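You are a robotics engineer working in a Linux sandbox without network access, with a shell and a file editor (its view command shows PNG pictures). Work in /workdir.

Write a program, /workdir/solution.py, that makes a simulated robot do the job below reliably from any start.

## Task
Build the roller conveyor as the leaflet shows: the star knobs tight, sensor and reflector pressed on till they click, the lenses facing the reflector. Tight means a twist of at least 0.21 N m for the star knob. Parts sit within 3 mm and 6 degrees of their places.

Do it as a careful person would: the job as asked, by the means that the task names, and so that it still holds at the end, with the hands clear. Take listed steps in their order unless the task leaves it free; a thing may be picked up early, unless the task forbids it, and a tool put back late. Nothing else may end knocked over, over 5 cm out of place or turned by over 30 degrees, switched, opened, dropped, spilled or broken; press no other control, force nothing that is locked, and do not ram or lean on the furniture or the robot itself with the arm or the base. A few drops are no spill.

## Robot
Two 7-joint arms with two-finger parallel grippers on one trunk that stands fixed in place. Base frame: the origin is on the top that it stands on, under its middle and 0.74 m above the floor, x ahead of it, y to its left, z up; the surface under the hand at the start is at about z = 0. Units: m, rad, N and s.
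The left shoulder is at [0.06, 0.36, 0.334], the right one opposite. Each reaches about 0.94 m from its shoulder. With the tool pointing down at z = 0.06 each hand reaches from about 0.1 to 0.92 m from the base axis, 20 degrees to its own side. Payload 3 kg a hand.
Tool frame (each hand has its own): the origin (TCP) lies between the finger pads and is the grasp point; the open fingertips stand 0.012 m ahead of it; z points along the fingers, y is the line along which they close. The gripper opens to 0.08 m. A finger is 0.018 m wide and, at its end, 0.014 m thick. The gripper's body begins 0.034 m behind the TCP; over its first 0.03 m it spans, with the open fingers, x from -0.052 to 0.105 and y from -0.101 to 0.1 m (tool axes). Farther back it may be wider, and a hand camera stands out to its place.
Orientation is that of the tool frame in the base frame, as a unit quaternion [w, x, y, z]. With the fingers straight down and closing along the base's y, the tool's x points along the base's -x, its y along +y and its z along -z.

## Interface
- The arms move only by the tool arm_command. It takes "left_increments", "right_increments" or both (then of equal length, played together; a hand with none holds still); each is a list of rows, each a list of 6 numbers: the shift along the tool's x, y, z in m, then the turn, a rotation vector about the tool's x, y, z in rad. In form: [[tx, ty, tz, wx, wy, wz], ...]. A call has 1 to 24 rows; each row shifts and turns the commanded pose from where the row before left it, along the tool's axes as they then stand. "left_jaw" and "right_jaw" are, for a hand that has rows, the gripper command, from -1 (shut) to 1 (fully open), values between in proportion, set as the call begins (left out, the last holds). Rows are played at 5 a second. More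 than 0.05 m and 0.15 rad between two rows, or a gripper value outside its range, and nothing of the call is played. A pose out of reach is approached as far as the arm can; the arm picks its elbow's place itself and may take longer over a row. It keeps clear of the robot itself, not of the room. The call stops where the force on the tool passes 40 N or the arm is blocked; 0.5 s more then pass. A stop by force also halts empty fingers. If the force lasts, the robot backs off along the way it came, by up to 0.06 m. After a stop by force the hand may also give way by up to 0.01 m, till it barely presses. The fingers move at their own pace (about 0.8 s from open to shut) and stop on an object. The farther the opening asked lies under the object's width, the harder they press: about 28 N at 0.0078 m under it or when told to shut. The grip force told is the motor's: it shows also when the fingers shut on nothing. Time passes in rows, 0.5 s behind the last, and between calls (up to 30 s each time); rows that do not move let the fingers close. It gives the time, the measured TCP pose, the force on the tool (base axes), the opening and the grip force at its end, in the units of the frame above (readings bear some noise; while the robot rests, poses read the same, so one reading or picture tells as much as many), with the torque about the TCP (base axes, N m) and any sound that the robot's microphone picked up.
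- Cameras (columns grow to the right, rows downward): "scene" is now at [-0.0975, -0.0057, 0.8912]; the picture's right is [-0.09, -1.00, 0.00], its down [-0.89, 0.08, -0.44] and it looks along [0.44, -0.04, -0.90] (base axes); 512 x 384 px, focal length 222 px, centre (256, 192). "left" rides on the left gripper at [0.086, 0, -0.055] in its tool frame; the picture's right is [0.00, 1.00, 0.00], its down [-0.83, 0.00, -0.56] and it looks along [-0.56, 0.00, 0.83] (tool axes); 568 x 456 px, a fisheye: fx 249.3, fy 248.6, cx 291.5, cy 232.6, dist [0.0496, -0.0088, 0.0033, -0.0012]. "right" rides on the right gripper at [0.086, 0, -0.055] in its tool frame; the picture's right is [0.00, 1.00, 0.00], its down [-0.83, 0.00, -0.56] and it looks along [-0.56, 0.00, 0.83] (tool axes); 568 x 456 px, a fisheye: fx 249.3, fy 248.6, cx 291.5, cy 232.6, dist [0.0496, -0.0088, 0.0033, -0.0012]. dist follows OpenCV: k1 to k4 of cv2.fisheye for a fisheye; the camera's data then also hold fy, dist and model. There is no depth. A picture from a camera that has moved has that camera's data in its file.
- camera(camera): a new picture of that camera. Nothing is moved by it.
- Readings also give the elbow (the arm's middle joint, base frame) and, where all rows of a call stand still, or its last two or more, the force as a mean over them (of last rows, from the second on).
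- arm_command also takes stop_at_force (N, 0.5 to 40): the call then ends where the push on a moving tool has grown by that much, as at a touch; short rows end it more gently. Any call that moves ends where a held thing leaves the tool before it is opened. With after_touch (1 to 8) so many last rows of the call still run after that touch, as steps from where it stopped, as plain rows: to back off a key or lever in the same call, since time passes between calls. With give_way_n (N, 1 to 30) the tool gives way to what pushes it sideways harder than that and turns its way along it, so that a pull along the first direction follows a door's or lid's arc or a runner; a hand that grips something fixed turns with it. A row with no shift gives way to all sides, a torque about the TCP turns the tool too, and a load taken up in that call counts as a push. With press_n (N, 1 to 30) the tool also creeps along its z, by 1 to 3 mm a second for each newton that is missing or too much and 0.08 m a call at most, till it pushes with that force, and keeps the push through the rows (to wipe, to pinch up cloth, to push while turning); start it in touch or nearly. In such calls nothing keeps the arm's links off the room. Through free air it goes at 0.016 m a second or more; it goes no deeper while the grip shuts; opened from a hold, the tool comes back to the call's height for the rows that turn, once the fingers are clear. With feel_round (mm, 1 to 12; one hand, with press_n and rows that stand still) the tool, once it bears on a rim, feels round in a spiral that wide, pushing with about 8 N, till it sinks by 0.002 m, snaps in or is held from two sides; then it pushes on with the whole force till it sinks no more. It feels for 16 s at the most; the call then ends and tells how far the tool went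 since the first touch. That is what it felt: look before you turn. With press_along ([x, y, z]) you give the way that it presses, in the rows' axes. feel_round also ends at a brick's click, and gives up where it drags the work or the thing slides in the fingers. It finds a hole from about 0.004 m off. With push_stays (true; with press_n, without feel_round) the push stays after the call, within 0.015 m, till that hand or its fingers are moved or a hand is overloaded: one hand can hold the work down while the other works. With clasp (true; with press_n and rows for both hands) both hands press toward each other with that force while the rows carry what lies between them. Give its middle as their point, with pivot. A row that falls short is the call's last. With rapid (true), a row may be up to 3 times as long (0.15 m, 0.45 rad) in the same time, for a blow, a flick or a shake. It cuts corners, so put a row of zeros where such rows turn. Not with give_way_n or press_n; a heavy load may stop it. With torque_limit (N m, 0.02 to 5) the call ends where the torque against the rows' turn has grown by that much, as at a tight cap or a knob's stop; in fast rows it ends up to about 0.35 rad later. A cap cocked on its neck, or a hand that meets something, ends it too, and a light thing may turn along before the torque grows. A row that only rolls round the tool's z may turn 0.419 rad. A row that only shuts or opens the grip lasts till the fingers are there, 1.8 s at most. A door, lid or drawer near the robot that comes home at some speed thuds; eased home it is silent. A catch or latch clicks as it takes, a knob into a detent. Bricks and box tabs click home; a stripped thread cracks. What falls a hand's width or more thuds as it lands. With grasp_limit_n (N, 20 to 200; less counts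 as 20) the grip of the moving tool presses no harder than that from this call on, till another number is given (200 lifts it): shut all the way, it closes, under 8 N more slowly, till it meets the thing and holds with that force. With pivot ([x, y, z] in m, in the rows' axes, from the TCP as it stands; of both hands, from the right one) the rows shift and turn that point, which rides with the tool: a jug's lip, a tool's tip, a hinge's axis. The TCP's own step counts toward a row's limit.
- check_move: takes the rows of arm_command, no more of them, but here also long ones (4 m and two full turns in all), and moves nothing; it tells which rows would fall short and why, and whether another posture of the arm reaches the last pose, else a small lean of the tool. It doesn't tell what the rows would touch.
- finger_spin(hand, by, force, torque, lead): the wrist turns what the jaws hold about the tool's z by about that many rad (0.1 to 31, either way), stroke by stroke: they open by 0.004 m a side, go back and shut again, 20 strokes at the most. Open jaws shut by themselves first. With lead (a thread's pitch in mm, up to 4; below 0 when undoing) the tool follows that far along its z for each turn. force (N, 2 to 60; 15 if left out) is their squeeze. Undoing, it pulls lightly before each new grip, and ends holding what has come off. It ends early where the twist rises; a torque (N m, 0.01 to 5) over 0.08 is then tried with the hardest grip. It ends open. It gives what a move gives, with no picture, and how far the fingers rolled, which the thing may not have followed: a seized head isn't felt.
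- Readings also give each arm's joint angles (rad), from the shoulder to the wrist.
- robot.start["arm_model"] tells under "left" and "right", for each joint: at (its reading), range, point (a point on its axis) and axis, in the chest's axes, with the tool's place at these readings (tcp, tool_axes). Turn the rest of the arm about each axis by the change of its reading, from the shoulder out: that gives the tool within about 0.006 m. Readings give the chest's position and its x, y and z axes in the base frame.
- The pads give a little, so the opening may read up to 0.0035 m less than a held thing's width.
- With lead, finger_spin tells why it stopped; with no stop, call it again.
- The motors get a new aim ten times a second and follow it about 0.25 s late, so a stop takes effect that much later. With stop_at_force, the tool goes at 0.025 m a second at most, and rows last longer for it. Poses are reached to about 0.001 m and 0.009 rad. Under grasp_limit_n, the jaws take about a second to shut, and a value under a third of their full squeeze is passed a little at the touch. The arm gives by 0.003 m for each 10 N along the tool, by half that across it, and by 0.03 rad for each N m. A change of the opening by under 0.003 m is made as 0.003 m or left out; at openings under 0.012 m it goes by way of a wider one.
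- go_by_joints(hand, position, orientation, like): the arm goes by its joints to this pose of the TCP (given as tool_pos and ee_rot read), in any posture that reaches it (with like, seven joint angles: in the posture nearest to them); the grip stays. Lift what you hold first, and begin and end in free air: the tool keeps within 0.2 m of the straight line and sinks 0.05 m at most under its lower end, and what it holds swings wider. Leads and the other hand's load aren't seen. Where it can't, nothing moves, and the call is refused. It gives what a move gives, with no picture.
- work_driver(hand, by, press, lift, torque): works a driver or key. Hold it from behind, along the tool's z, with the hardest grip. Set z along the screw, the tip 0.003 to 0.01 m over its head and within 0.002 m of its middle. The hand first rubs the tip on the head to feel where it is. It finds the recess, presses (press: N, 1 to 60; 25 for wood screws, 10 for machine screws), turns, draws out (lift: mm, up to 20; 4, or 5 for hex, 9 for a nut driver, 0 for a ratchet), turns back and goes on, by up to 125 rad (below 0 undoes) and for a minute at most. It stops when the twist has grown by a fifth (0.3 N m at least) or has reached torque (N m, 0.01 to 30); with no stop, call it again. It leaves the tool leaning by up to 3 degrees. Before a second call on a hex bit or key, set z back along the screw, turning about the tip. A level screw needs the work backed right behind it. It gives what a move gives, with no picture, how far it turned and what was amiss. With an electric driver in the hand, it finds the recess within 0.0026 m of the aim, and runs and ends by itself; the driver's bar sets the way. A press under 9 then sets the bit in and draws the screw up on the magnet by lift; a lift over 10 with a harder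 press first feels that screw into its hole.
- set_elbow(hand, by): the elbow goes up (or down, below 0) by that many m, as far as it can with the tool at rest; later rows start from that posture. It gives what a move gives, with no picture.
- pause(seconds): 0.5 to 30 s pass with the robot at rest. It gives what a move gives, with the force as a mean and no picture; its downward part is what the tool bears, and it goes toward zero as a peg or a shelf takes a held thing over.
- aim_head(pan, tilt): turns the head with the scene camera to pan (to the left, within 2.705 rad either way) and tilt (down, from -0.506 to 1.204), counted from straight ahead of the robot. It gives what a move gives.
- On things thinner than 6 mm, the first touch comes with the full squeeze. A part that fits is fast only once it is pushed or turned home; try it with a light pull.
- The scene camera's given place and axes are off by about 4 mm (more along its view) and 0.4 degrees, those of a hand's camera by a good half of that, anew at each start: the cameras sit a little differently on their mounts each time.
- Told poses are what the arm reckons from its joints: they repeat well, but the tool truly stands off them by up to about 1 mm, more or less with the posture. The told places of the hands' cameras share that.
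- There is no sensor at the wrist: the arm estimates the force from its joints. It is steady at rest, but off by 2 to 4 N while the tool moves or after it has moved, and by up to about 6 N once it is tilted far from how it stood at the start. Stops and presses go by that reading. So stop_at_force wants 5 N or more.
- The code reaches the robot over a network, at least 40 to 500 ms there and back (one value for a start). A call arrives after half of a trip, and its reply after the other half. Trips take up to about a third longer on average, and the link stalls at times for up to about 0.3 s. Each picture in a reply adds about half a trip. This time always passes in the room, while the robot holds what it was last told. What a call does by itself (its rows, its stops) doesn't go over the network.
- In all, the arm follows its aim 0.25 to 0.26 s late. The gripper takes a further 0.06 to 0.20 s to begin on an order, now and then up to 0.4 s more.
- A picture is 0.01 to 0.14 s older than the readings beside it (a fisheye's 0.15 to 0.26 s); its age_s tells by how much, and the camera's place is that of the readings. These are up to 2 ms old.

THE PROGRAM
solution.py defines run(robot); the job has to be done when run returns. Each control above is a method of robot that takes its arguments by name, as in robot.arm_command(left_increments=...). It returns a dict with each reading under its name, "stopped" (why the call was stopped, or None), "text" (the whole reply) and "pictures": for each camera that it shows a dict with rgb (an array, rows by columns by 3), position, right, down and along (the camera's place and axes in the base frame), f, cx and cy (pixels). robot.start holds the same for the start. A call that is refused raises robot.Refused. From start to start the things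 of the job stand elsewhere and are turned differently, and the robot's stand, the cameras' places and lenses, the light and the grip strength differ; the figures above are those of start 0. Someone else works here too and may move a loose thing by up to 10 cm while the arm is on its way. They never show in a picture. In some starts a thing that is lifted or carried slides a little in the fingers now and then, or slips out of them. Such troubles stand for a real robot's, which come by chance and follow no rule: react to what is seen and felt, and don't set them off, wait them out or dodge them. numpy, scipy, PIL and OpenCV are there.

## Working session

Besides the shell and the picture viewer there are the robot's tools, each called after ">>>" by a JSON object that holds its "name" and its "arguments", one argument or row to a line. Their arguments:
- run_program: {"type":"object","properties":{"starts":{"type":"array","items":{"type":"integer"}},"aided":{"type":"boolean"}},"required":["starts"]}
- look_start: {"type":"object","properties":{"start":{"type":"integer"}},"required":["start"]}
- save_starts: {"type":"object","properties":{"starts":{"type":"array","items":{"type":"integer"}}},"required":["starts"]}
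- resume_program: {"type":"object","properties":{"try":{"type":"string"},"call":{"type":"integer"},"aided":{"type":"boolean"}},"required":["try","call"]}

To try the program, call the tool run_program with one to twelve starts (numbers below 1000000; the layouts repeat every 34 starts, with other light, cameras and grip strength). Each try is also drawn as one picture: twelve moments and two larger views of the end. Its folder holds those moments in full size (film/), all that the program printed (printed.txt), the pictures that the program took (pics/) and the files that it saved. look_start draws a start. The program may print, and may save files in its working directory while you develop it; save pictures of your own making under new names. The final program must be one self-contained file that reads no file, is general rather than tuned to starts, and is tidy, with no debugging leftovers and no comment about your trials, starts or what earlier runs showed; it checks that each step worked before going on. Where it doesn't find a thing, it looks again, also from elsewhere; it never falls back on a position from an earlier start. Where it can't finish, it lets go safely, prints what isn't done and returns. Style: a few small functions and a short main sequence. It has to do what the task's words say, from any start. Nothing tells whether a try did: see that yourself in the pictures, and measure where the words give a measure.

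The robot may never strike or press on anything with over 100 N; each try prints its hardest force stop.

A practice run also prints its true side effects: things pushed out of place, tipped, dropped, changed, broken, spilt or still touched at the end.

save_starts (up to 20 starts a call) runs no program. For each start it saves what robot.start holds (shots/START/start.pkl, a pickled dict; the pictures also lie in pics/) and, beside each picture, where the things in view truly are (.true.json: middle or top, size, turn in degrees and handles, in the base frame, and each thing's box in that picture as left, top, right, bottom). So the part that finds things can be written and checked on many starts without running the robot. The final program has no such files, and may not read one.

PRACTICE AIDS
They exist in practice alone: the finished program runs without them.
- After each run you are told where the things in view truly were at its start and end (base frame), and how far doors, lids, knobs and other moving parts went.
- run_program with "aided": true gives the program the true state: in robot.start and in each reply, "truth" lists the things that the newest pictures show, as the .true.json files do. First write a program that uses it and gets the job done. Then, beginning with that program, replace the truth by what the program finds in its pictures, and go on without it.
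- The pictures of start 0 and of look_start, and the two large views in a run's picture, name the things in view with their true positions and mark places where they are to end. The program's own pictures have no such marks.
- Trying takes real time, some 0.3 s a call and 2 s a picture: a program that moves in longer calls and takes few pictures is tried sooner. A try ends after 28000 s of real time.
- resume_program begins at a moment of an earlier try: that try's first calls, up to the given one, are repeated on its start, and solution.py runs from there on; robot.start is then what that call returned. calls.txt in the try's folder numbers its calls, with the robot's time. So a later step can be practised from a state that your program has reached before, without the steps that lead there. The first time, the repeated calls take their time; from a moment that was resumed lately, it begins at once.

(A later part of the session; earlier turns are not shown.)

```bash
cd /workdir; cat dev/src/1_geom.py dev/src/2_parts.py
```

```text
"""Builds the roller conveyor of the leaflet: rollers, guides, star knobs, sensor, reflector, end stop.

Parts are found by colour and measured by fitting their edge models to the pictures. Grasps and arm
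postures are planned against a box model of the table top. Each part is checked in the hand before it
is put in, and in its place afterwards. Poses are 4 x 4 matrices; lengths are in m unless marked mm.
"""
from contextlib import suppress
from dataclasses import dataclass
from functools import cached_property, lru_cache, partial
from heapq import heappop, heappush
from itertools import islice, product

import cv2
import numpy as np
from numpy.linalg import inv, norm
from scipy.spatial.transform import Rotation

MM = 0.001
DEG = np.pi / 180
NOTHING = np.zeros((0, 4, 4))


class Trouble(Exception):
    """A step that did not work as planned."""


class NoWay(Trouble):
    """A move that was not begun, for want of a clear way."""


def ranked(options):
    """Yields options by their sums of costs, least first, as (sum, option).

    Each option comes with an iterator of its costs, none below 0, which is run only as far as needed.
    """
    queue = [(0.0, index, option, costs) for index, (option, costs) in enumerate(options)]
    while queue:
        total, index, option, costs = heappop(queue)
        cost = next(costs, None)
        if cost is None:
            yield total, option
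        elif cost < np.inf:
            heappush(queue, (total + cost, index, option, costs))


def least(ranking):
    return next((total for total, _ in ranking), np.inf)


# ---------------------------------------------------------------- poses and boxes

def pose(position=(0, 0, 0), turn=(0, 0, 0)):
    result = np.eye(4)
    result[:3, :3] = cv2.Rodrigues(np.array(turn, float))[0]
    result[:3, 3] = position
    return result


def shift(x=0.0, y=0.0, z=0.0):
    result = np.eye(4)
    result[:3, 3] = x, y, z
    return result


def turn(x=0.0, y=0.0, z=0.0):
    return pose(turn=(x, y, z))


def apply(transform, points):
    return np.asarray(points) @ transform[:3, :3].T + transform[:3, 3]


def difference(start, end):
    """The shift and the rotation vector that lead from one pose to another, in the first one's axes."""
    step = inv(start) @ end
    return np.concatenate([step[:3, 3], Rotation.from_matrix(step[:3, :3]).as_rotvec()])


def apart(first, second):
    return norm(first[:3, 3] - second[:3, 3])


def heading(of):
    return np.arctan2(of[1, 0], of[0, 0])


def raised(of, height):
    return shift(z=height) @ of


def at_height(of, z):
    return shift(z=z - of[2, 3]) @ of


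def upright(of, z):
    return shift(*of[:2, 3], z) @ turn(z=heading(of))


def pointing_down(x, y, z, yaw=0.0):
    return shift(x, y, z) @ turn(z=yaw) @ turn(y=np.pi)


def line(waypoints, step, angle):
    """Poses along straight legs through the waypoints, at most a step and an angle apart."""
    result = [waypoints[0]]
    for start, end in zip(waypoints, waypoints[1:]):
        way = difference(start, end)
        count = int(max(norm(way[:3]) / step, norm(way[3:]) / angle)) + 1
        result += [start @ pose(way[:3] * k / count, way[3:] * k / count) for k in range(1, count + 1)]
    return np.array(result)


def boxes(*spans):
    """Boxes given as (x0, x1, y0, y1, z0, z1) in mm, each as the matrix that maps the cube +-1 onto it."""
    limits = np.array(spans, float).reshape(-1, 3, 2) * MM
    return np.array([shift(*lim.mean(1)) @ np.diag([*abs(lim[:, 1] - lim[:, 0]) / 2, 1]) for lim in limits])


def unpack(solids):
    half = norm(solids[:, :3, :3], axis=1)
    return solids[:, :3, 3], solids[:, :3, :3] / half[:, None], half


def point_gaps(points, solids):
    """The distance of each point from the nearest box."""
    centre, axes, half = unpack(solids)
    local = points.reshape(-1, 3) @ axes - centre[:, None] @ axes
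    outside = np.maximum(abs(local) - half[:, None], 0)
    return np.sqrt(np.einsum('mni,mni->mn', outside, outside).min(0)).reshape(points.shape[:-1])


def gap(first, second, far=0.03):
    """The least gap between two sets of boxes by separating axes: below 0 where they overlap, `far` at most."""
    first = first.reshape(-1, 4, 4)
    (centre_a, axes_a, half_a), (centre_b, axes_b, half_b) = unpack(first), unpack(second)
    extent_a, extent_b = abs(first[:, :3, :3]).sum(2), abs(second[:, :3, :3]).sum(2)
    near = abs(centre_a[:, None] - centre_b) - extent_a[:, None] - extent_b < far
    i, j = np.nonzero(near.all(2))
    if not len(i):
        return far
    rows_a, rows_b = axes_a[i].transpose(0, 2, 1), axes_b[j].transpose(0, 2, 1)
    axes = np.concatenate([rows_a, rows_b, np.cross(rows_a[:, :, None], rows_b[:, None]).reshape(-1, 9, 3)], 1)
    axes /= np.maximum(norm(axes, axis=2, keepdims=True), 1e-9)
    spread = abs(axes @ first[i, :3, :3]).sum(2) + abs(axes @ second[j, :3, :3]).sum(2)
    gaps = abs(axes @ (centre_a[i] - centre_b[j])[..., None])[..., 0] - spread
    return min(far, np.where(spread > 1e-6, gaps, -np.inf).max(1).min())


def hidden(eye, points, solids):
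    """Tells for each point whether a box lies between it and the eye."""
    inward = inv(solids)
    start = inward[:, :3, :3] @ eye + inward[:, :3, 3]
    way = (points - eye) @ inward[:, :3, :3].transpose(0, 2, 1) + 1e-12
    low, high = (-1 - start[:, None]) / way, (1 - start[:, None]) / way
    enter, leave = np.minimum(low, high).max(2), np.maximum(low, high).min(2)
    return ((enter < leave) & (enter < 1) & (leave > 0)).any(0)


# ---------------------------------------------------------------- shapes of the parts (mm)

def prism(outline, low, high, step=3.0, smooth=False, rims=(True, True)):
    """Points on the edges of an upright prism, as rows: point, direction, both face normals, smoothness."""
    corners = np.c_[outline, np.zeros(len(outline))]
    sides = np.roll(corners, -1, 0) - corners
    up = np.array([0.0, 0.0, 1.0])
    normals = np.cross(sides, up) / norm(sides, axis=1)[:, None]
    rows = []

    def edge(start, way, first, second, soft):
        count = max(1, round(norm(way) / step))
        rows.extend([(start + way * (k + 0.5) / count) * MM, way / norm(way), first, second, [soft] * 3]
                    for k in range(count))

    for k, corner in enumerate(corners):
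        if high > low:
            edge(corner + low * up, (high - low) * up, normals[k - 1], normals[k], smooth)
        for z, face, wanted in ((low, -up, rims[0]), (high, up, rims[1])):
            if wanted:
                edge(corner + z * up, sides[k], normals[k] if high > low else up, face, False)
    return np.array(rows)


def rectangle(x0, x1, y0, y1):
    return [(x0, y0), (x1, y0), (x1, y1), (x0, y1)]


def circle(radius, x=0.0, y=0.0, count=32):
    angles = np.arange(count) * 2 * np.pi / count
    return np.c_[x + radius * np.cos(angles), y + radius * np.sin(angles)]


def star(grown=0.0):
    angles = np.arange(48) * np.pi / 24
    radius = grown + np.tile([15.6, 14.9, 13.0, 11.1, 10.3, 11.1, 13.0, 14.9], 6)
    return np.c_[radius * np.cos(angles), radius * np.sin(angles)]


def mark(outline, z, step=3.0):
    """The edges of a flat figure that faces up."""
    return prism(outline, z, z, step, rims=(False, True))


def rounded_block(x, y, z, radius, step):
    """The edges of a block with the half sides x, y and z, whose edges are rounded."""
    angles = (90 * np.arange(4)[:, None] + (10, 45, 80)).ravel() * DEG
    arcs, parts = np.c_[np.cos(angles), np.sin(angles)], []
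    for k in range(3):
        inner = np.roll([x, y, z], -k) - radius
        edges = prism(np.sign(arcs) * inner[:2] + radius * arcs, -inner[2], inner[2], step, True, (False, False))
        edges.reshape(4, 3, -1, 5, 3)[:, 1, :, 4] = 0
        parts.append(np.roll(edges, k, axis=2))
    return np.concatenate(parts)


def moved(transform, edges):
    result = edges.copy()
    result[:, :4] = edges[:, :4] @ transform[:3, :3].T
    result[:, 0] += transform[:3, 3]
    return result


def patch(colour, z, *outlines, weight=1.0, step=2.0):
    """A level area that shows a colour, or with a weight below 0 does not; an outline within another is a hole."""
    corners = np.concatenate(outlines, dtype=float)
    grid = np.mgrid[corners[:, 0].min() + 1:corners[:, 0].max():step,
                    corners[:, 1].min() + 1:corners[:, 1].max():step].reshape(2, -1).T
    within = [sum(cv2.pointPolygonTest(np.float32(outline), tuple(point), False) > 0 for outline in outlines) % 2 == 1
              for point in grid]
    return colour, weight, np.c_[grid[within], np.full(sum(within), z)] * MM


def oblong(colour, z, x, y, ground='table'):
    """The looks of a rectangle of one colour with the half sides x and y."""
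    rim = rectangle(-x - 9, x + 9, -y - 9, y + 9), rectangle(-x - 3, x + 3, -y - 3, y + 3)
    return [patch(colour, z, rectangle(1 - x, x - 1, 1 - y, y - 1)), patch(colour, z, *rim, weight=-0.5),
            patch(ground, z, *rim, weight=0.2)]


@dataclass(eq=False)
class Kind:
    """What is known about a sort of thing. Its origin is its middle; fingers close on it along its y."""
    name: str
    edges: np.ndarray
    solids: np.ndarray
    looks: list
    height: float  # of its origin over the table, where it is first looked for
    symmetry: int = 2  # how many times its outline repeats in a turn round z
    guesses: tuple = (0,)  # turns in degrees by which a first look may be mistaken
    fill: float = 1.0  # how much of its boxes' cross-section is solid
    width: float = 0.0  # between the fingers
    play: float = 0.006  # between it and each open finger
    offsets: tuple = (0,)  # where the fingers may take it, in mm from its middle toward the camera, best first
    heights: tuple = (0,)  # and in mm above its middle
    righting: float = 0  # for a fallen part: the turn in degrees round its y that brings it nearer to upright

    @property
    def half(self):
        return (abs(self.solids[:, :3, 3]) + abs(self.solids[:, :3, :3]).sum(2)).max(0)


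RAIL_TOP = 0.06
RAIL_MIDDLE = 76
NOTCHES = [170 - 48 * k for k in range(7)]
STUDS = (146, -94)
PEG, SLOT = -146, -178
ALONG_X = turn(y=np.pi / 2)


def frame_kind():
    """The frame, with its origin at the height of the rails' tops; y runs along them toward the drive."""
    cuts = [(y, 4.15) for y in NOTCHES] + [(SLOT, 7.35)]
    outline = [(64.8, -196.3), (86.3, -196.3), (86.3, 196.3), (64.8, 196.3)]
    outline += [p for y, w in cuts for p in ((64.8, y + w), (74.8, y + w), (74.8, y - w), (64.8, y - w))]
    rail = np.concatenate([
        mark(outline, 0, 5), prism(rectangle(64.8, 86.3, -196.3, 196.3), -38, 0, 12, rims=(True, False)),
        prism(rectangle(72, 80, PEG - 4, PEG + 4), 0, 11.2, 3, rims=(False, True)),
        *[prism(circle(3, RAIL_MIDDLE, y, 16), 16, 28, 3, True, (False, True)) for y in STUDS]])
    solids = np.concatenate([
        boxes((-102, -87, 146, 196, -34, -4), (-87, 87, 131, 161, -60, -38), (-87, 87, -161, -131, -60, -38)),
        *[boxes((s * 65, s * 87, -196.5, 196.5, -38, 0), (s * 72, s * 80, PEG - 4, PEG + 4, 0, 11),
                *[(s * 73, s * 79, y - 3, y + 3, 0, 28) for y in STUDS],
                *[(s * 87, s * 112, y - 15, y + 15, -60, -56) for y in (-146, 146)],
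                *[(s * 95, s * 105, y - 5, y + 5, -56, -51) for y in (-146, 146)]) for s in (-1, 1)]])
    looks = [patch('metal', 0, *[rectangle(s * 67, s * 85, -195, 195) for s in (-1, 1)], step=4),
             patch('metal', -38, *[rectangle(-60, 60, y - 13, y + 13) for y in (-146, 146)], weight=0.5, step=4),
             patch('metal', 0, rectangle(-100, 100, -210, 210), rectangle(-90, 90, -200, 200), weight=-0.5, step=4),
             patch('metal', -38, rectangle(-40, 40, -125, 125), weight=-0.3, step=6)]
    return Kind('frame', np.concatenate([rail, moved(np.diag([-1.0, 1, 1, 1]), rail)]), solids, looks, RAIL_TOP)


def leaflet_kind():
    """The leaning board of the leaflet, with its origin in the middle of its lower front edge."""
    lean, slope = turn(y=-60 * DEG), np.tan(30 * DEG)
    looks = [patch('table', -6, rectangle(-12, -3, -210, 210), weight=0.3, step=6)]
    for z in (5, 60, 120, 180):
        x = z * slope
        looks += [patch('paper', z, rectangle(x, x + 6, -208, 208), weight=0.15, step=6),
                  patch('paper', z, *[rectangle(x, x + 6, s * 192, s * 208) for s in (-1, 1)], weight=0.15, step=4),
                  patch('paper', z, *[rectangle(x, x + 6, s * 214, s * 230) for s in (-1, 1)], weight=-0.2, step=4)]
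    solids = np.concatenate([lean @ boxes((0, 302, -211, 211, -10, 0)), boxes((70, 195, -211, 211, 0, 100))])
    return Kind('leaflet', moved(lean, mark(rectangle(0, 300, -210, 210), 0, 8)), solids, looks, 0.006, 1)


def rack_kind(slots):
    y = 23 * slots - 5
    walls = [rectangle(66, 81, -y, y), rectangle(-81, -66, -y, y)]
    edges = np.concatenate([prism(wall, -5, 11, 5) for wall in walls] + [prism(rectangle(-81, 81, -y, y), -11, -5, 5)])
    looks = [patch('wood', 11, *walls, step=3), *oblong('wood', 11, 81, y)[1:],
             patch('table', 0, rectangle(-81, 81, -y, y), weight=-0.5, step=6)]
    solids = boxes((66, 81, -y, y, -11, 11), (-81, -66, -y, y, -11, 11), (-81, 81, -y, y, -11, -5))
    return Kind('rack', edges, solids, looks, 0.011)


def roller_kind(name, colour):
    end = np.concatenate([mark(circle(11.1, count=48), 62.7), mark(circle(3.15, count=16), 74),
                          prism(circle(3.95, count=16), 62.7, 73.2, 1.5, True, (True, False))])
    edges = np.concatenate([prism(circle(12.5), -61, 61, 4, True, (False, False)), end, moved(turn(x=np.pi), end)])
    solids = boxes(*[(-x, x, -y, y, -z, z) for x, y, z in ((61, 12.5, 7), (61, 7, 12.5), (61, 10.3, 10.3), (74, 3.3, 3.3))])
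    return Kind(name, moved(ALONG_X, edges), solids,
                oblong(colour, 6, 62, 10, 'ground'), 0.02, fill=0.85, width=0.025, play=0.003,
                offsets=(0, 15, -15, 30, -30), heights=(4, 7))


def block_kind(name, colour, x, y, z, radius, *marks, **details):
    step = max(x / 30, 2)
    body = rounded_block(x, y, z, radius, step) if radius else prism(rectangle(-x, x, -y, y), -z, z, step)
    return Kind(name, np.concatenate([body, *marks]), boxes((-x, x, -y, y, -z, z)), oblong(colour, z, x, y), z * MM,
                fill=0.9, width=2 * y * MM, **details)


def fallen_kind(part, colour, lean, righting, width, symmetry=1, **details):
    """A part as it may lie after a fall; lean gives its turns in degrees round z, then x, then y."""
    lean = turn(y=lean[2] * DEG) @ turn(x=lean[1] * DEG) @ turn(z=lean[0] * DEG)
    points = apply(lean, part.edges[:, 0])
    lean = shift(*-(points.min(0) + points.max(0)) / 2) @ lean
    x, y, z = np.ptp(points, axis=0) / 2 / MM
    looks = oblong(colour, max(z - 18, 0), part.fill * x, part.fill * y)
    return Kind(part.name, moved(lean, part.edges), lean @ part.solids, looks, z * MM, symmetry, fill=part.fill,
                width=width * MM, righting=righting, **details)


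FRAME, LEAFLET, RACKS = frame_kind(), leaflet_kind(), [rack_kind(4), rack_kind(3)]
DRIVE_ROLLER, STEEL_ROLLER = roller_kind('drive roller', 'black'), roller_kind('steel roller', 'steel')
GUIDE = block_kind('side guide', 'yellow', 152, 10, 8, 0, *[mark(circle(3.4, x, 0, 16), 8) for x in (-120, 120)],
                   play=0.0035, offsets=(15, 0, 30, -20, 50, 70, -45), heights=(10.5, 12.5, 14.5))
END_STOP = block_kind('end stop', 'red', 74, 7, 23, 1.6,
                      offsets=(0, 15, -15, 35, -35, 50, -50, 62, -62), heights=(14, 21))
SENSOR, REFLECTOR = (block_kind(name, colour, 9, 10, 18, radius, guesses=range(0, 180, 30), heights=(13, 18))
                     for name, colour, radius in (('light sensor', 'blue', 1.5), ('reflector', 'white', 1.1)))
KNOB = Kind('star knob',
            np.concatenate([prism(star(), 0, 11.5, 3, True), mark(circle(4.2, count=16), 11.5),
                            prism(circle(7.5, count=20), -11.5, 0, 3, True, (True, False))]),
            np.concatenate([*[turn(z=k * np.pi / 3) @ boxes((-15, 15, -3, 3, 0, 11.5)) for k in range(3)],
                            boxes((-9, 9, -9, 9, 0, 11.5), (-7.5, 7.5, -7.5, 7.5, -11.5, 0))]),
            [patch('black', 11.5, star(-1), circle(5), weight=0.6), patch('metal', 11.5, star(-1), weight=0.4),
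             patch('black', 11.5, circle(3.5), weight=-0.2), patch('black', 11.5, circle(24), star(3), weight=-0.5),
             patch('wood', 11.5, circle(24), star(3), weight=-0.5), patch('table', 11.5, circle(24), star(3), weight=0.3)],
            0.0115, 6, (0, 20, 40), 0.8, 0.028, 0.004, heights=(10, 14, 17, 19.5))
ANY_WAY = range(0, 360, 30)
FALLEN = {
    KNOB: [fallen_kind(KNOB, 'black', (30, 0, -61), 61, 30, guesses=ANY_WAY, offsets=(9,), heights=(3, 6)),
           fallen_kind(KNOB, 'black', (0, 0, -52), 52, 28, guesses=ANY_WAY, offsets=(9,), heights=(3, 6)),
           fallen_kind(KNOB, 'black', (30, 0, -90), 90, 30, guesses=ANY_WAY, offsets=(18, 6), heights=(5, 8)),
           fallen_kind(KNOB, 'black', (0, 0, 180), 75, 28, 6, guesses=KNOB.guesses, offsets=(1,), heights=(5.5, 7.5))],
    END_STOP: [fallen_kind(END_STOP, 'red', (0, 90, 0), 90, 46, 2, offsets=(15, 0, 40, 60, -30), heights=(10, 12)),
               fallen_kind(END_STOP, 'red', (0, 0, 90), -90, 14, 2, offsets=(-12,), heights=(55,))],
    **{part: [fallen_kind(part, colour, (twist, 0, -90), 90, width, guesses=range(0, 180, 30), offsets=(13, 0), heights=(8, 11))
              for twist, width in ((0, 20), (90, 18))] for part, colour in ((SENSOR, 'blue'), (REFLECTOR, 'pale'))}}
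HEADLONG = {part: fallen_kind(part, 'blue', (0, 0, 180), -90, 20, 2, offsets=(-4.5,), heights=(16,))
            for part in (SENSOR, REFLECTOR)}
```

```bash
cd /workdir; cat dev/src/3_vision.py dev/src/5_cell.py
```

```text
# ---------------------------------------------------------------- pictures

# Shades as (log red/green, log blue/green, log green) less those of the table top, and the colours they count for.
SHADES = {'table': (0, 0, 0), 'grey': (0.22, -0.05, -0.05), 'black': (0.22, -0.05, -0.9), 'white': (0.25, -0.06, 0.55),
          'wood': (0.42, -0.31, -0.3), 'yellow': (0.36, -1.0, 0.4), 'red': (0.95, -0.15, -0.3),
          'blue': (-0.05, 0.42, -0.2)}
BLENDS = {'metal': ('grey', 'white', 'black'), 'steel': ('grey', 'white'), 'paper': ('grey', 'white'),
          'ground': ('table', 'wood'), 'lens': ('red', 'wood', 'yellow'), 'pale': ('white', 'grey', 'red', 'wood')}
PLAIN = ('steel', 'white', 'pale', 'black')  # colours that other things have too


class View:
    """A picture, the pose of its camera, and boxes round the hand that carried the camera."""

    def __init__(self, picture, camera, hand=NOTHING):
        self.lens, self.camera, self.hand = picture, camera, hand
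        self.image = cv2.GaussianBlur(picture['rgb'].astype(np.float32), (0, 0), 0.6)

    @cached_property
    def shares(self):
        """For each shade, how likely each pixel is to be of it."""
        logs = np.log(cv2.GaussianBlur(self.image, (0, 0), 0.7) + 8)
        shades = np.dstack([logs[..., 0] - logs[..., 1], logs[..., 2] - logs[..., 1], logs[..., 1]])
        plain = shades[(abs(shades[..., 1]) < 0.15) & (shades[..., 2] > 3.6)]
        shades -= np.median(plain[plain[:, 0] < np.percentile(plain[:, 0], 8) + 0.09], axis=0)
        odds = np.array([np.exp(-norm((shades - np.float32(shade)) * np.float32([1, 1, 0.22]), axis=2) / 0.03)
                         for shade in SHADES.values()]) + 1e-30
        return dict(zip(SHADES, odds / odds.sum(0)))

    def colour(self, name, points):
        """How far rows of points in the room show a colour."""
        image = sum(self.shares[shade] for shade in BLENDS.get(name, [name]))
        return self.sample(self.pixels(apply(inv(self.camera), points)), image)

    def sharpness(self, points, blockers):
        """How well the camera sees each point: 0 where it is hidden or out of the picture."""
        eye = self.camera[:3, 3]
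        seen = self.inside(self.pixels(apply(inv(self.camera), points)))
        seen[seen] = ~hidden(eye, points[seen], np.concatenate([blockers, self.hand]))
        return seen * abs(eye[2] - points[:, 2]) / norm(eye - points, axis=1) ** 3

    def weights(self, plane, blockers, through):
        """The sharpness over a grid of points, or of the table behind them."""
        eye, step = self.camera[:3, 3], 2 if through else 5
        rough = plane[step // 2::step, step // 2::step]
        points = eye + (rough - eye) * (eye[2] / (eye[2] - rough[..., 2:]) if through else 1)
        return cv2.resize(self.sharpness(points.reshape(-1, 3), blockers).reshape(rough.shape[:2]), plane.shape[1::-1])

    def pixels(self, points):
        """Where points given in the camera's axes appear."""
        lens, radius = self.lens, np.hypot(points[..., 0], points[..., 1]) + 1e-12
        angle = np.arctan2(radius, points[..., 2])
        if 'dist' in lens:
            angle = np.minimum(angle, 1.5)
            bent = angle * np.polyval([*lens['dist'][::-1], 1], angle ** 2)
        else:
            bent = np.tan(np.minimum(angle, 1.5))
        scale = np.array([lens['f'], lens.get('fy', lens['f'])])
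        return points[..., :2] * (bent / radius)[..., None] * scale + (lens['cx'], lens['cy'])

    def inside(self, pixels):
        height, width = self.image.shape[:2]
        within = (pixels > 4).all(-1) & (pixels < (width - 5, height - 5)).all(-1)
        return within & (norm(pixels - (self.lens['cx'], self.lens['cy']), axis=-1) < 280)

    def sample(self, pixels, image=None):
        pixels = pixels.astype(np.float32)
        return cv2.remap(self.image if image is None else image, pixels[..., 0], pixels[..., 1], cv2.INTER_LINEAR)

    def visible(self, edges, place, blockers):
        """The edge points that the camera can see, for a model at a place in the camera's axes."""
        eye = inv(place)[:3, 3]
        sight = eye - edges[:, 0]
        facing = np.einsum('nkj,nj->nk', edges[:, 2:4], sight) > 0
        keep = np.where(edges[:, 4, 0] > 0, facing[:, 0] != facing[:, 1], facing.any(1))
        edges = edges[keep & self.inside(self.pixels(apply(place, edges[:, 0])))]
        points = apply(self.camera @ place, edges[:, 0])
        sight = self.camera[:3, 3] - points
        points += 3 * MM * sight / norm(sight, axis=1)[:, None]
        return edges[~hidden(self.camera[:3, 3], points, np.concatenate([blockers, self.hand]))]

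    def nearest_edges(self, edges, place, reach):
        """For each model point the picture's edge beside it: its pixel, its normal and how clear it is."""
        pixels = self.pixels(apply(place, edges[:, 0]))
        along = self.pixels(apply(place, edges[:, 0] + 1e-4 * edges[:, 1])) - pixels
        along /= norm(along, axis=1)[:, None] + 1e-12
        across = along[:, ::-1] * (1, -1)
        offsets = np.arange(-reach - 1, reach + 1.1, 0.5)
        profile = sum(self.sample((pixels + k * along)[:, None] + offsets[:, None] * across[:, None])
                      for k in (-1, 0, 1)) / 3
        slope = norm(profile[:, 2:] - profile[:, :-2], axis=2)
        before, middle, after = slope[:, :-2], slope[:, 1:-1], slope[:, 2:]
        peaks = np.where((middle >= before) & (middle >= after), middle, 0)
        best = np.arange(len(pixels)), np.argmax(np.sqrt(peaks) * np.exp(-(offsets[2:-2] / reach) ** 2), 1)
        bend = np.minimum(before[best] - 2 * middle[best] + after[best], -1e-6)
        found = offsets[2:-2][best[1]] + np.clip(0.25 * (before[best] - after[best]) / bend, -0.3, 0.3)
        return pixels + found[:, None] * across, across, np.clip((peaks[best] - 2) / 7, 0, 1)


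def told_camera(picture):
    axes = np.array([picture['right'], picture['down'], picture['along']]).T
    return pose(picture['position'], Rotation.from_matrix(axes).as_rotvec())


def match(views, kind, places, spread, blockers, reaches):
    """Finds the parameters for which the model's edges fall on those of the pictures.

    places(parameters) gives the model's pose in each camera's axes, spread how far each parameter may be
    from 0. Returns the parameters and the share of visible edge points that lie on a clear edge.
    """
    spread, values, share = np.array(spread, float), np.zeros(len(spread)), 0.0
    core = kind.solids @ np.diag([1, kind.fill, kind.fill, 1])

    def misses(scaled):
        return np.concatenate([((view.pixels(apply(place, points)) - targets) * normals).sum(1) for view, place,
                               (points, targets, normals, _) in zip(views, places(scaled * spread), found) if len(points)])

    for reach in reaches:
        found = []
        for view, place in zip(views, places(values * spread)):
            seen = view.visible(kind.edges, place, np.concatenate([blockers, view.camera @ place @ core]))
            found.append((seen[:, 0], *(view.nearest_edges(seen, place, reach) if len(seen) else ([], [], []))))
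        clear = np.concatenate([entry[3] for entry in found])
        if len(clear) < 12:
            return values * spread, 0.0
        miss = misses(values)
        rates = np.array([(misses(values + 1e-3 * unit) - miss) / 1e-3 for unit in np.eye(len(values))]).T
        for scale in np.geomspace(reach / 2, max(reach / 6, 0.35), 4):
            weights = 2 * clear / (1 + (miss / scale) ** 2)
            step = -np.linalg.solve(rates.T @ (rates * weights[:, None]) + np.eye(len(values)),
                                    rates.T @ (weights * miss) + values)
            values, miss = values + step, miss + rates @ step
        share = np.mean(clear * np.exp(-(miss / 0.9) ** 2))
    return values * spread, share


def fit(views, kind, starts, spread, blockers, reaches=(5, 4, 3, 2, 1.5)):
    """The best pose of a thing near some starting poses, the first preferred, and the share of edges that agree.

    spread is the doubt along and round the thing's own axes, in mm and degrees.
    """
    cameras, results = [inv(view.camera) for view in views], []
    for start in starts:
        values, share = match(views, kind, lambda v: [camera @ start @ pose(v[:3], v[3:]) for camera in cameras],
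                              np.array(spread) * ([MM] * 3 + [DEG] * 3), blockers, reaches)
        results.append((start @ pose(values[:3], values[3:]), share))
    return max(results, key=lambda result: result[1] + 0.02 * (result is results[0]))


def beside(place, across=(0,)):
    """Starting poses for a fit, so that it does not take one edge of a part for the next."""
    return [place @ shift(x * MM, y * MM) for x, y in product((0, -2, 2), across)]


def sweep(views, kind, area, blockers, count, yaws=None, floor=0.0):
    """The poses in an area (x0, x1, y0, y1) at which the pictures, laid onto a level floor, best match a kind's looks.

    Over a raised floor a plain colour tells nothing where a blocker lies behind.
    """
    margin = max(norm(points[:, :2], axis=1).max() for *_, points in kind.looks)
    cell = max(2 * MM, margin / 45)
    rim = int(margin / cell) + 2
    grid = np.mgrid[area[0] - rim * cell:area[1] + rim * cell:cell, area[2] - rim * cell:area[3] + rim * cell:cell]
    layers = {}
    for colour, z in {(colour, points[0, 2]) for colour, _, points in kind.looks}:
        plane = np.dstack([*grid, np.full(grid.shape[1:], floor + kind.height + z)])
        weights = [view.weights(plane, blockers, floor > 0 and colour in PLAIN) for view in views]
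        shown = sum(weight * view.colour(colour, plane) for view, weight in zip(views, weights))
        layers[colour, z] = np.float32((shown + 0.003) / (sum(weights) + 0.01))
    if yaws is None:
        yaws = np.arange(0, 2 * np.pi / kind.symmetry, min(0.26, 7 * MM / margin))
    best, best_yaw = np.full(grid.shape[1:], -np.inf), np.zeros(grid.shape[1:])
    for yaw in yaws:
        score = 0
        for colour, weight, points in kind.looks:
            kernel = np.zeros((2 * rim + 1,) * 2, np.float32)
            np.add.at(kernel, tuple(np.round(apply(turn(z=yaw), points)[:, :2].T / cell).astype(int) + rim), 1)
            score = score + cv2.filter2D(layers[colour, points[0, 2]], -1, kernel * weight / len(points))
        best_yaw[score > best] = yaw
        best = np.maximum(best, score)
    best[:rim] = best[-rim:] = best[:, :rim] = best[:, -rim:] = -1
    peaks = (best == cv2.dilate(best, np.ones((13, 13)))) & (best > 0)
    found = sorted(zip(*np.nonzero(peaks)), key=lambda at: -best[at])[:count]
    return [(shift(*grid[:, i, j], floor + kind.height) @ turn(z=best_yaw[i, j]), best[i, j]) for i, j in found]


# ---------------------------------------------------------------- the things on the table

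TABLE_TOP, TABLE_MIDDLE = (0.06, 0.72, -0.6, 0.6), (0.15, 0.6, -0.42, 0.42)
VIEWPOINTS = [(0.38, 0.04), (0.44, -0.03), (0.35, 0.1)]
PERCHES = (0.015, 0.03, 0.045, 0.06, 0.075)
SLANTS = [*map(shift, (0, 0.01, -0.01, 0.025, -0.025)), turn(x=0.45), turn(x=-0.45), turn(y=0.45), turn(y=-0.45)]
UNSEEN = boxes((100, 800, -600, 600, 0, 90), (600, 800, -400, 400, 0, 270))
STOCK = {DRIVE_ROLLER: 1, STEEL_ROLLER: 6, GUIDE: 2, KNOB: 4, SENSOR: 1, REFLECTOR: 1, END_STOP: 1}


@dataclass(eq=False)
class Thing:
    kind: Kind
    pose: np.ndarray
    fitted: bool = False
    perched: bool = False  # on or against other things, at any height and slant
    unsure: bool = False  # to be looked at closely before it is taken

    @property
    def solids(self):
        return self.pose @ self.kind.solids


class Cell:
    """The robot and what it knows of the things on the table."""

    def __init__(self, robot):
        self.robot, self.state, self.things = robot, robot.start, []
        self.frame = self.leaflet = None
        self.pushed, self.heard = 0.0, ''
        self.arms = [Arm(self, 'left'), Arm(self, 'right')]

    def do(self, control, **arguments):
        try:
            self.state = getattr(self.robot, control)(**arguments)
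        except self.robot.Refused as refusal:
            raise NoWay(f'{control} was refused: {refusal}') from refusal
        self.heard += str(self.state.get('heard', ''))
        return self.state

    def other(self, arm):
        return self.arms[arm is self.arms[0]]

    def make_way(self, arm):
        """Parks the other arm: only one of them is ever over the table."""
        if not self.other(arm).parked:
            self.other(arm).park()

    def use(self, arm):
        self.make_way(arm)
        arm.parked = False

    def loose(self, kind):
        return [thing for thing in self.things if thing.kind is kind and not thing.fitted]

    def fallen(self, kind):
        return [thing for thing in self.things if thing.kind.name == kind.name and thing.kind.righting]

    def settled(self):
        """The things that are known to stand on the table or in a rack."""
        return [thing for thing in self.things
                if thing.pose[2, 3] < thing.kind.half[2] + 0.015 and not thing.perched and not thing.unsure]

    def solids(self, *without):
        return np.concatenate([ROBOT_BODY, *[thing.solids for thing in self.things if thing not in without]])

    def obstacles(self, *without):
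        return np.concatenate([KEEP_OUT, self.solids(*without), NOTHING if self.frame else UNSEEN])

    def large_obstacles(self):
        fixed = [self.frame.pose @ boxes((-87, 87, -197, 197, -60, 35))] if self.frame else [UNSEEN]
        return np.concatenate([KEEP_OUT, ROBOT_BODY, *fixed, self.leaflet.solids if self.leaflet else NOTHING])

    def lacking(self, kind):
        """How many things of a kind are not accounted for."""
        return STOCK.get(kind, 1) - sum(thing.kind is kind for thing in self.things) - len(self.fallen(kind))

    def resting(self, kind, place):
        """The pose of a thing that stands at a place in a rack or on the table."""
        foot = at_height(place, 0)[:3, 3]
        racked = any(thing.kind in RACKS and point_gaps(foot, thing.solids) < 5 * MM for thing in self.things)
        return upright(place, kind.half[2] + 0.007 * racked)

    def shown(self, thing, view):
        """The share of a thing that other things leave open to a camera."""
        return np.mean(view.sharpness(apply(thing.pose, thing.kind.edges[:, 0]), self.solids(thing)) > 0)

    def hints(self, kind, views, count, area, yaws=None, floors=(0,)):
        """Things of a kind as the pictures' colours suggest them, as (score, thing); over a raised floor, perched."""
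        found = []
        for floor in floors:
            screens = [thing.solids @ np.diag([1.06, 1.06, 1.06, 1]) for thing in self.things
                       if thing.fitted or thing.kind is LEAFLET or floor and thing.kind not in RACKS]
            found += [(score, Thing(kind, place, perched=floor > 0)) for place, score
                      in sweep(views, kind, area, np.concatenate([ROBOT_BODY, *screens]), count, yaws, floor)]
        return sorted((hint for hint in found if hint[0] > (0.5 if hint[1].perched else 0.7)), key=lambda hint: -hint[0])[:count]

    def measured(self, hint, views):
        """A hinted thing fitted to the pictures' edges, and the share of its edges that agree."""
        kind, doubt, place = hint.kind, 4 + 30 * hint.kind.half[1], hint.pose
        spread = (doubt, doubt, 8, 15, 15, 8) if hint.perched else (doubt, doubt, 1, 0.3, 0.3, 5)
        reaches = (10, 8, 6) if kind.righting or hint.perched else (doubt, 0.7 * doubt)
        for changes in [[turn(z=guess * DEG) for guess in kind.guesses], *[SLANTS, SLANTS] * hint.perched]:
            place, share = fit(views, kind, [place @ change for change in changes], spread, self.solids(),
                               (*reaches, 4, 3, 2, 1.5))
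        roll = np.arctan2(place[2, 1], place[2, 2]) * ('roller' in kind.name)
        return Thing(kind, place @ turn(x=-roll), perched=hint.perched), share

    def find(self, kinds, views, count, known=(), area=TABLE_TOP, yaws=None, perches=()):
        """Up to so many things of these kinds that are not yet noted, the surest first; known ones count as surer."""
        def free(thing, overlap):
            return gap(thing.solids, taken) > -overlap * (1 + thing.perched)

        taken = self.solids(*[thing for thing in self.things if thing.kind in RACKS and 'roller' in kinds[0].name])
        if self.leaflet in self.things:
            taken = np.concatenate([taken, self.leaflet.pose @ shift(-8 * MM) @ LEAFLET.solids])
        hints, results, found = [(1.2, thing) for thing in known if thing.kind in kinds], [], []
        for kind in kinds:
            hints += self.hints(kind, views, 2 * count + 4, area, yaws) + self.hints(kind, views, 3, area, yaws, perches)
        for score, hint in hints:
            if hint.perched or free(hint, 9 * MM):
                thing, share = self.measured(hint, views)
                if not thing.perched or share > 0.47 and np.mean([self.shown(thing, view) for view in views]) > 0.55:
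                    results.append((score + 2 * share - 0.2 * thing.perched, share, thing))
        for _, share, thing in sorted(results, key=lambda result: -result[0]):
            if share > 0.35 and len(found) < count and free(thing, 5 * MM):
                found.append(thing)
                taken = np.concatenate([taken, thing.solids])
        return found


def views_from(arm, poses):
    views = []
    for goal in poses:
        arm.travel([goal])
        views.append(arm.look())
    return views


def calibrate(arm, views, frame):
    """Finds how the hand's camera sits on its mount from views of the frame, and corrects the views."""
    cameras = [inv(view.camera) for view in views]
    spread = np.array([6, 6, 0.3, 0.1, 0.1, 1.5, 2.5, 2.5, 2.5, 0.3, 0.3, 0.3]) * np.tile(np.repeat([MM, DEG], 3), 2)
    values, share = match(views, FRAME, lambda v: [inv(pose(v[6:9], v[9:])) @ camera @ frame @ pose(v[:3], v[3:6])
                                                   for camera in cameras], spread, NOTHING, (8, 6, 4, 3, 2, 1.5, 1.5))
    if share < 0.5:
        raise Trouble(f'the {arm.name} camera does not see the frame clearly')
    correction = pose(values[6:9], values[9:])
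    arm.mount = arm.mount @ correction
    for view in views:
        view.camera = view.camera @ correction
    return frame @ pose(values[:3], values[3:6])


def find_leaflet(cell):
    arm = min(cell.arms, key=lambda arm: arm.parked)
    cell.use(arm)
    x, y = cell.frame.pose[:2, 3]
    for aside in (0, 0.15, -0.15):
        views = views_from(arm, [pointing_down(x + 0.09, y + aside, 0.37) @ turn(y=-0.25)])
        before, cell.things = cell.things, [thing for thing in cell.things if thing.fitted]
        found = cell.find([LEAFLET], views, 1, (), (x + 0.095, x + 0.3, y - 0.3, y + 0.3), np.arange(-40, 41, 2) * DEG)
        cell.things = [thing for thing in before if not found or thing is not cell.leaflet] + found
        if found:
            cell.leaflet = found[0]
            return
    raise Trouble('the leaflet is not to be seen')


def overview(arm, spot):
    """Pictures of an arm's side of the table and of its middle."""
    x, y = spot
    return views_from(arm, [pointing_down(x, y + arm.side * 0.32, 0.28) @ turn(y=0.4),
                            pointing_down(x + 0.04, y, 0.24) @ turn(y=0.4)])


def note_things(cell, views, stances):
    """Finds the leaflet, the racks and the parts that are not yet fitted, upright or in one of their other stances."""
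    find_leaflet(cell)
    known = cell.settled()
    cell.things = [thing for thing in cell.things if thing.fitted or thing is cell.leaflet]
    for kind in [*RACKS, *STOCK]:
        if cell.lacking(kind):
            cell.things += cell.find([kind, *stances.get(kind, [])], views, cell.lacking(kind), known)


def survey(cell):
    """Looks the table over with both hands' cameras, measures the frame and notes all that is there."""
    for arm in cell.arms:
        arm.move(at_height(arm.aim, 0.38), pointing_down(0.42, arm.side * 0.42, 0.38))
        arm.rest()
    wide, frames = [], []
    for arm in cell.arms[::-1]:
        cell.use(arm)
        wide += overview(arm, VIEWPOINTS[0])
        views = wide[-2:] + views_from(arm, [pointing_down(0.38, 0.05, 0.21, yaw * arm.side) for yaw in (-1.3, 0, 1.3)])
        if not frames:
            starts = [start @ turn(z=yaw) for start, _ in sweep(views, FRAME, TABLE_TOP, NOTHING, 2) for yaw in (0, np.pi)]
            frames.append(fit(views, FRAME, starts, (8, 8, 1, 0.3, 0.3, 2), NOTHING, (9, 7, 5, 4, 3))[0])
        frames.append(calibrate(arm, views, frames[-1]))
    cell.frame = Thing(FRAME, frames[1] @ pose(*np.split(difference(*frames[1:]) / 2, 2)), True)
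    cell.things.append(cell.frame)
    note_things(cell, wide, {})


def look_again(cell, attempt):
    """Looks for the loose things anew, each time from another place; returns the views."""
    views = []
    for arm in sorted(cell.arms, key=lambda arm: arm.parked):
        cell.use(arm)
        views += overview(arm, VIEWPOINTS[attempt % len(VIEWPOINTS)])
    known = cell.settled()
    note_things(cell, views, FALLEN)
    for thing in cell.things:
        new = all(apart(thing.pose, old.pose) > 8 * MM for old in known)
        thing.unsure = not thing.fitted and (new or thing.kind.righting != 0)
    return views
```

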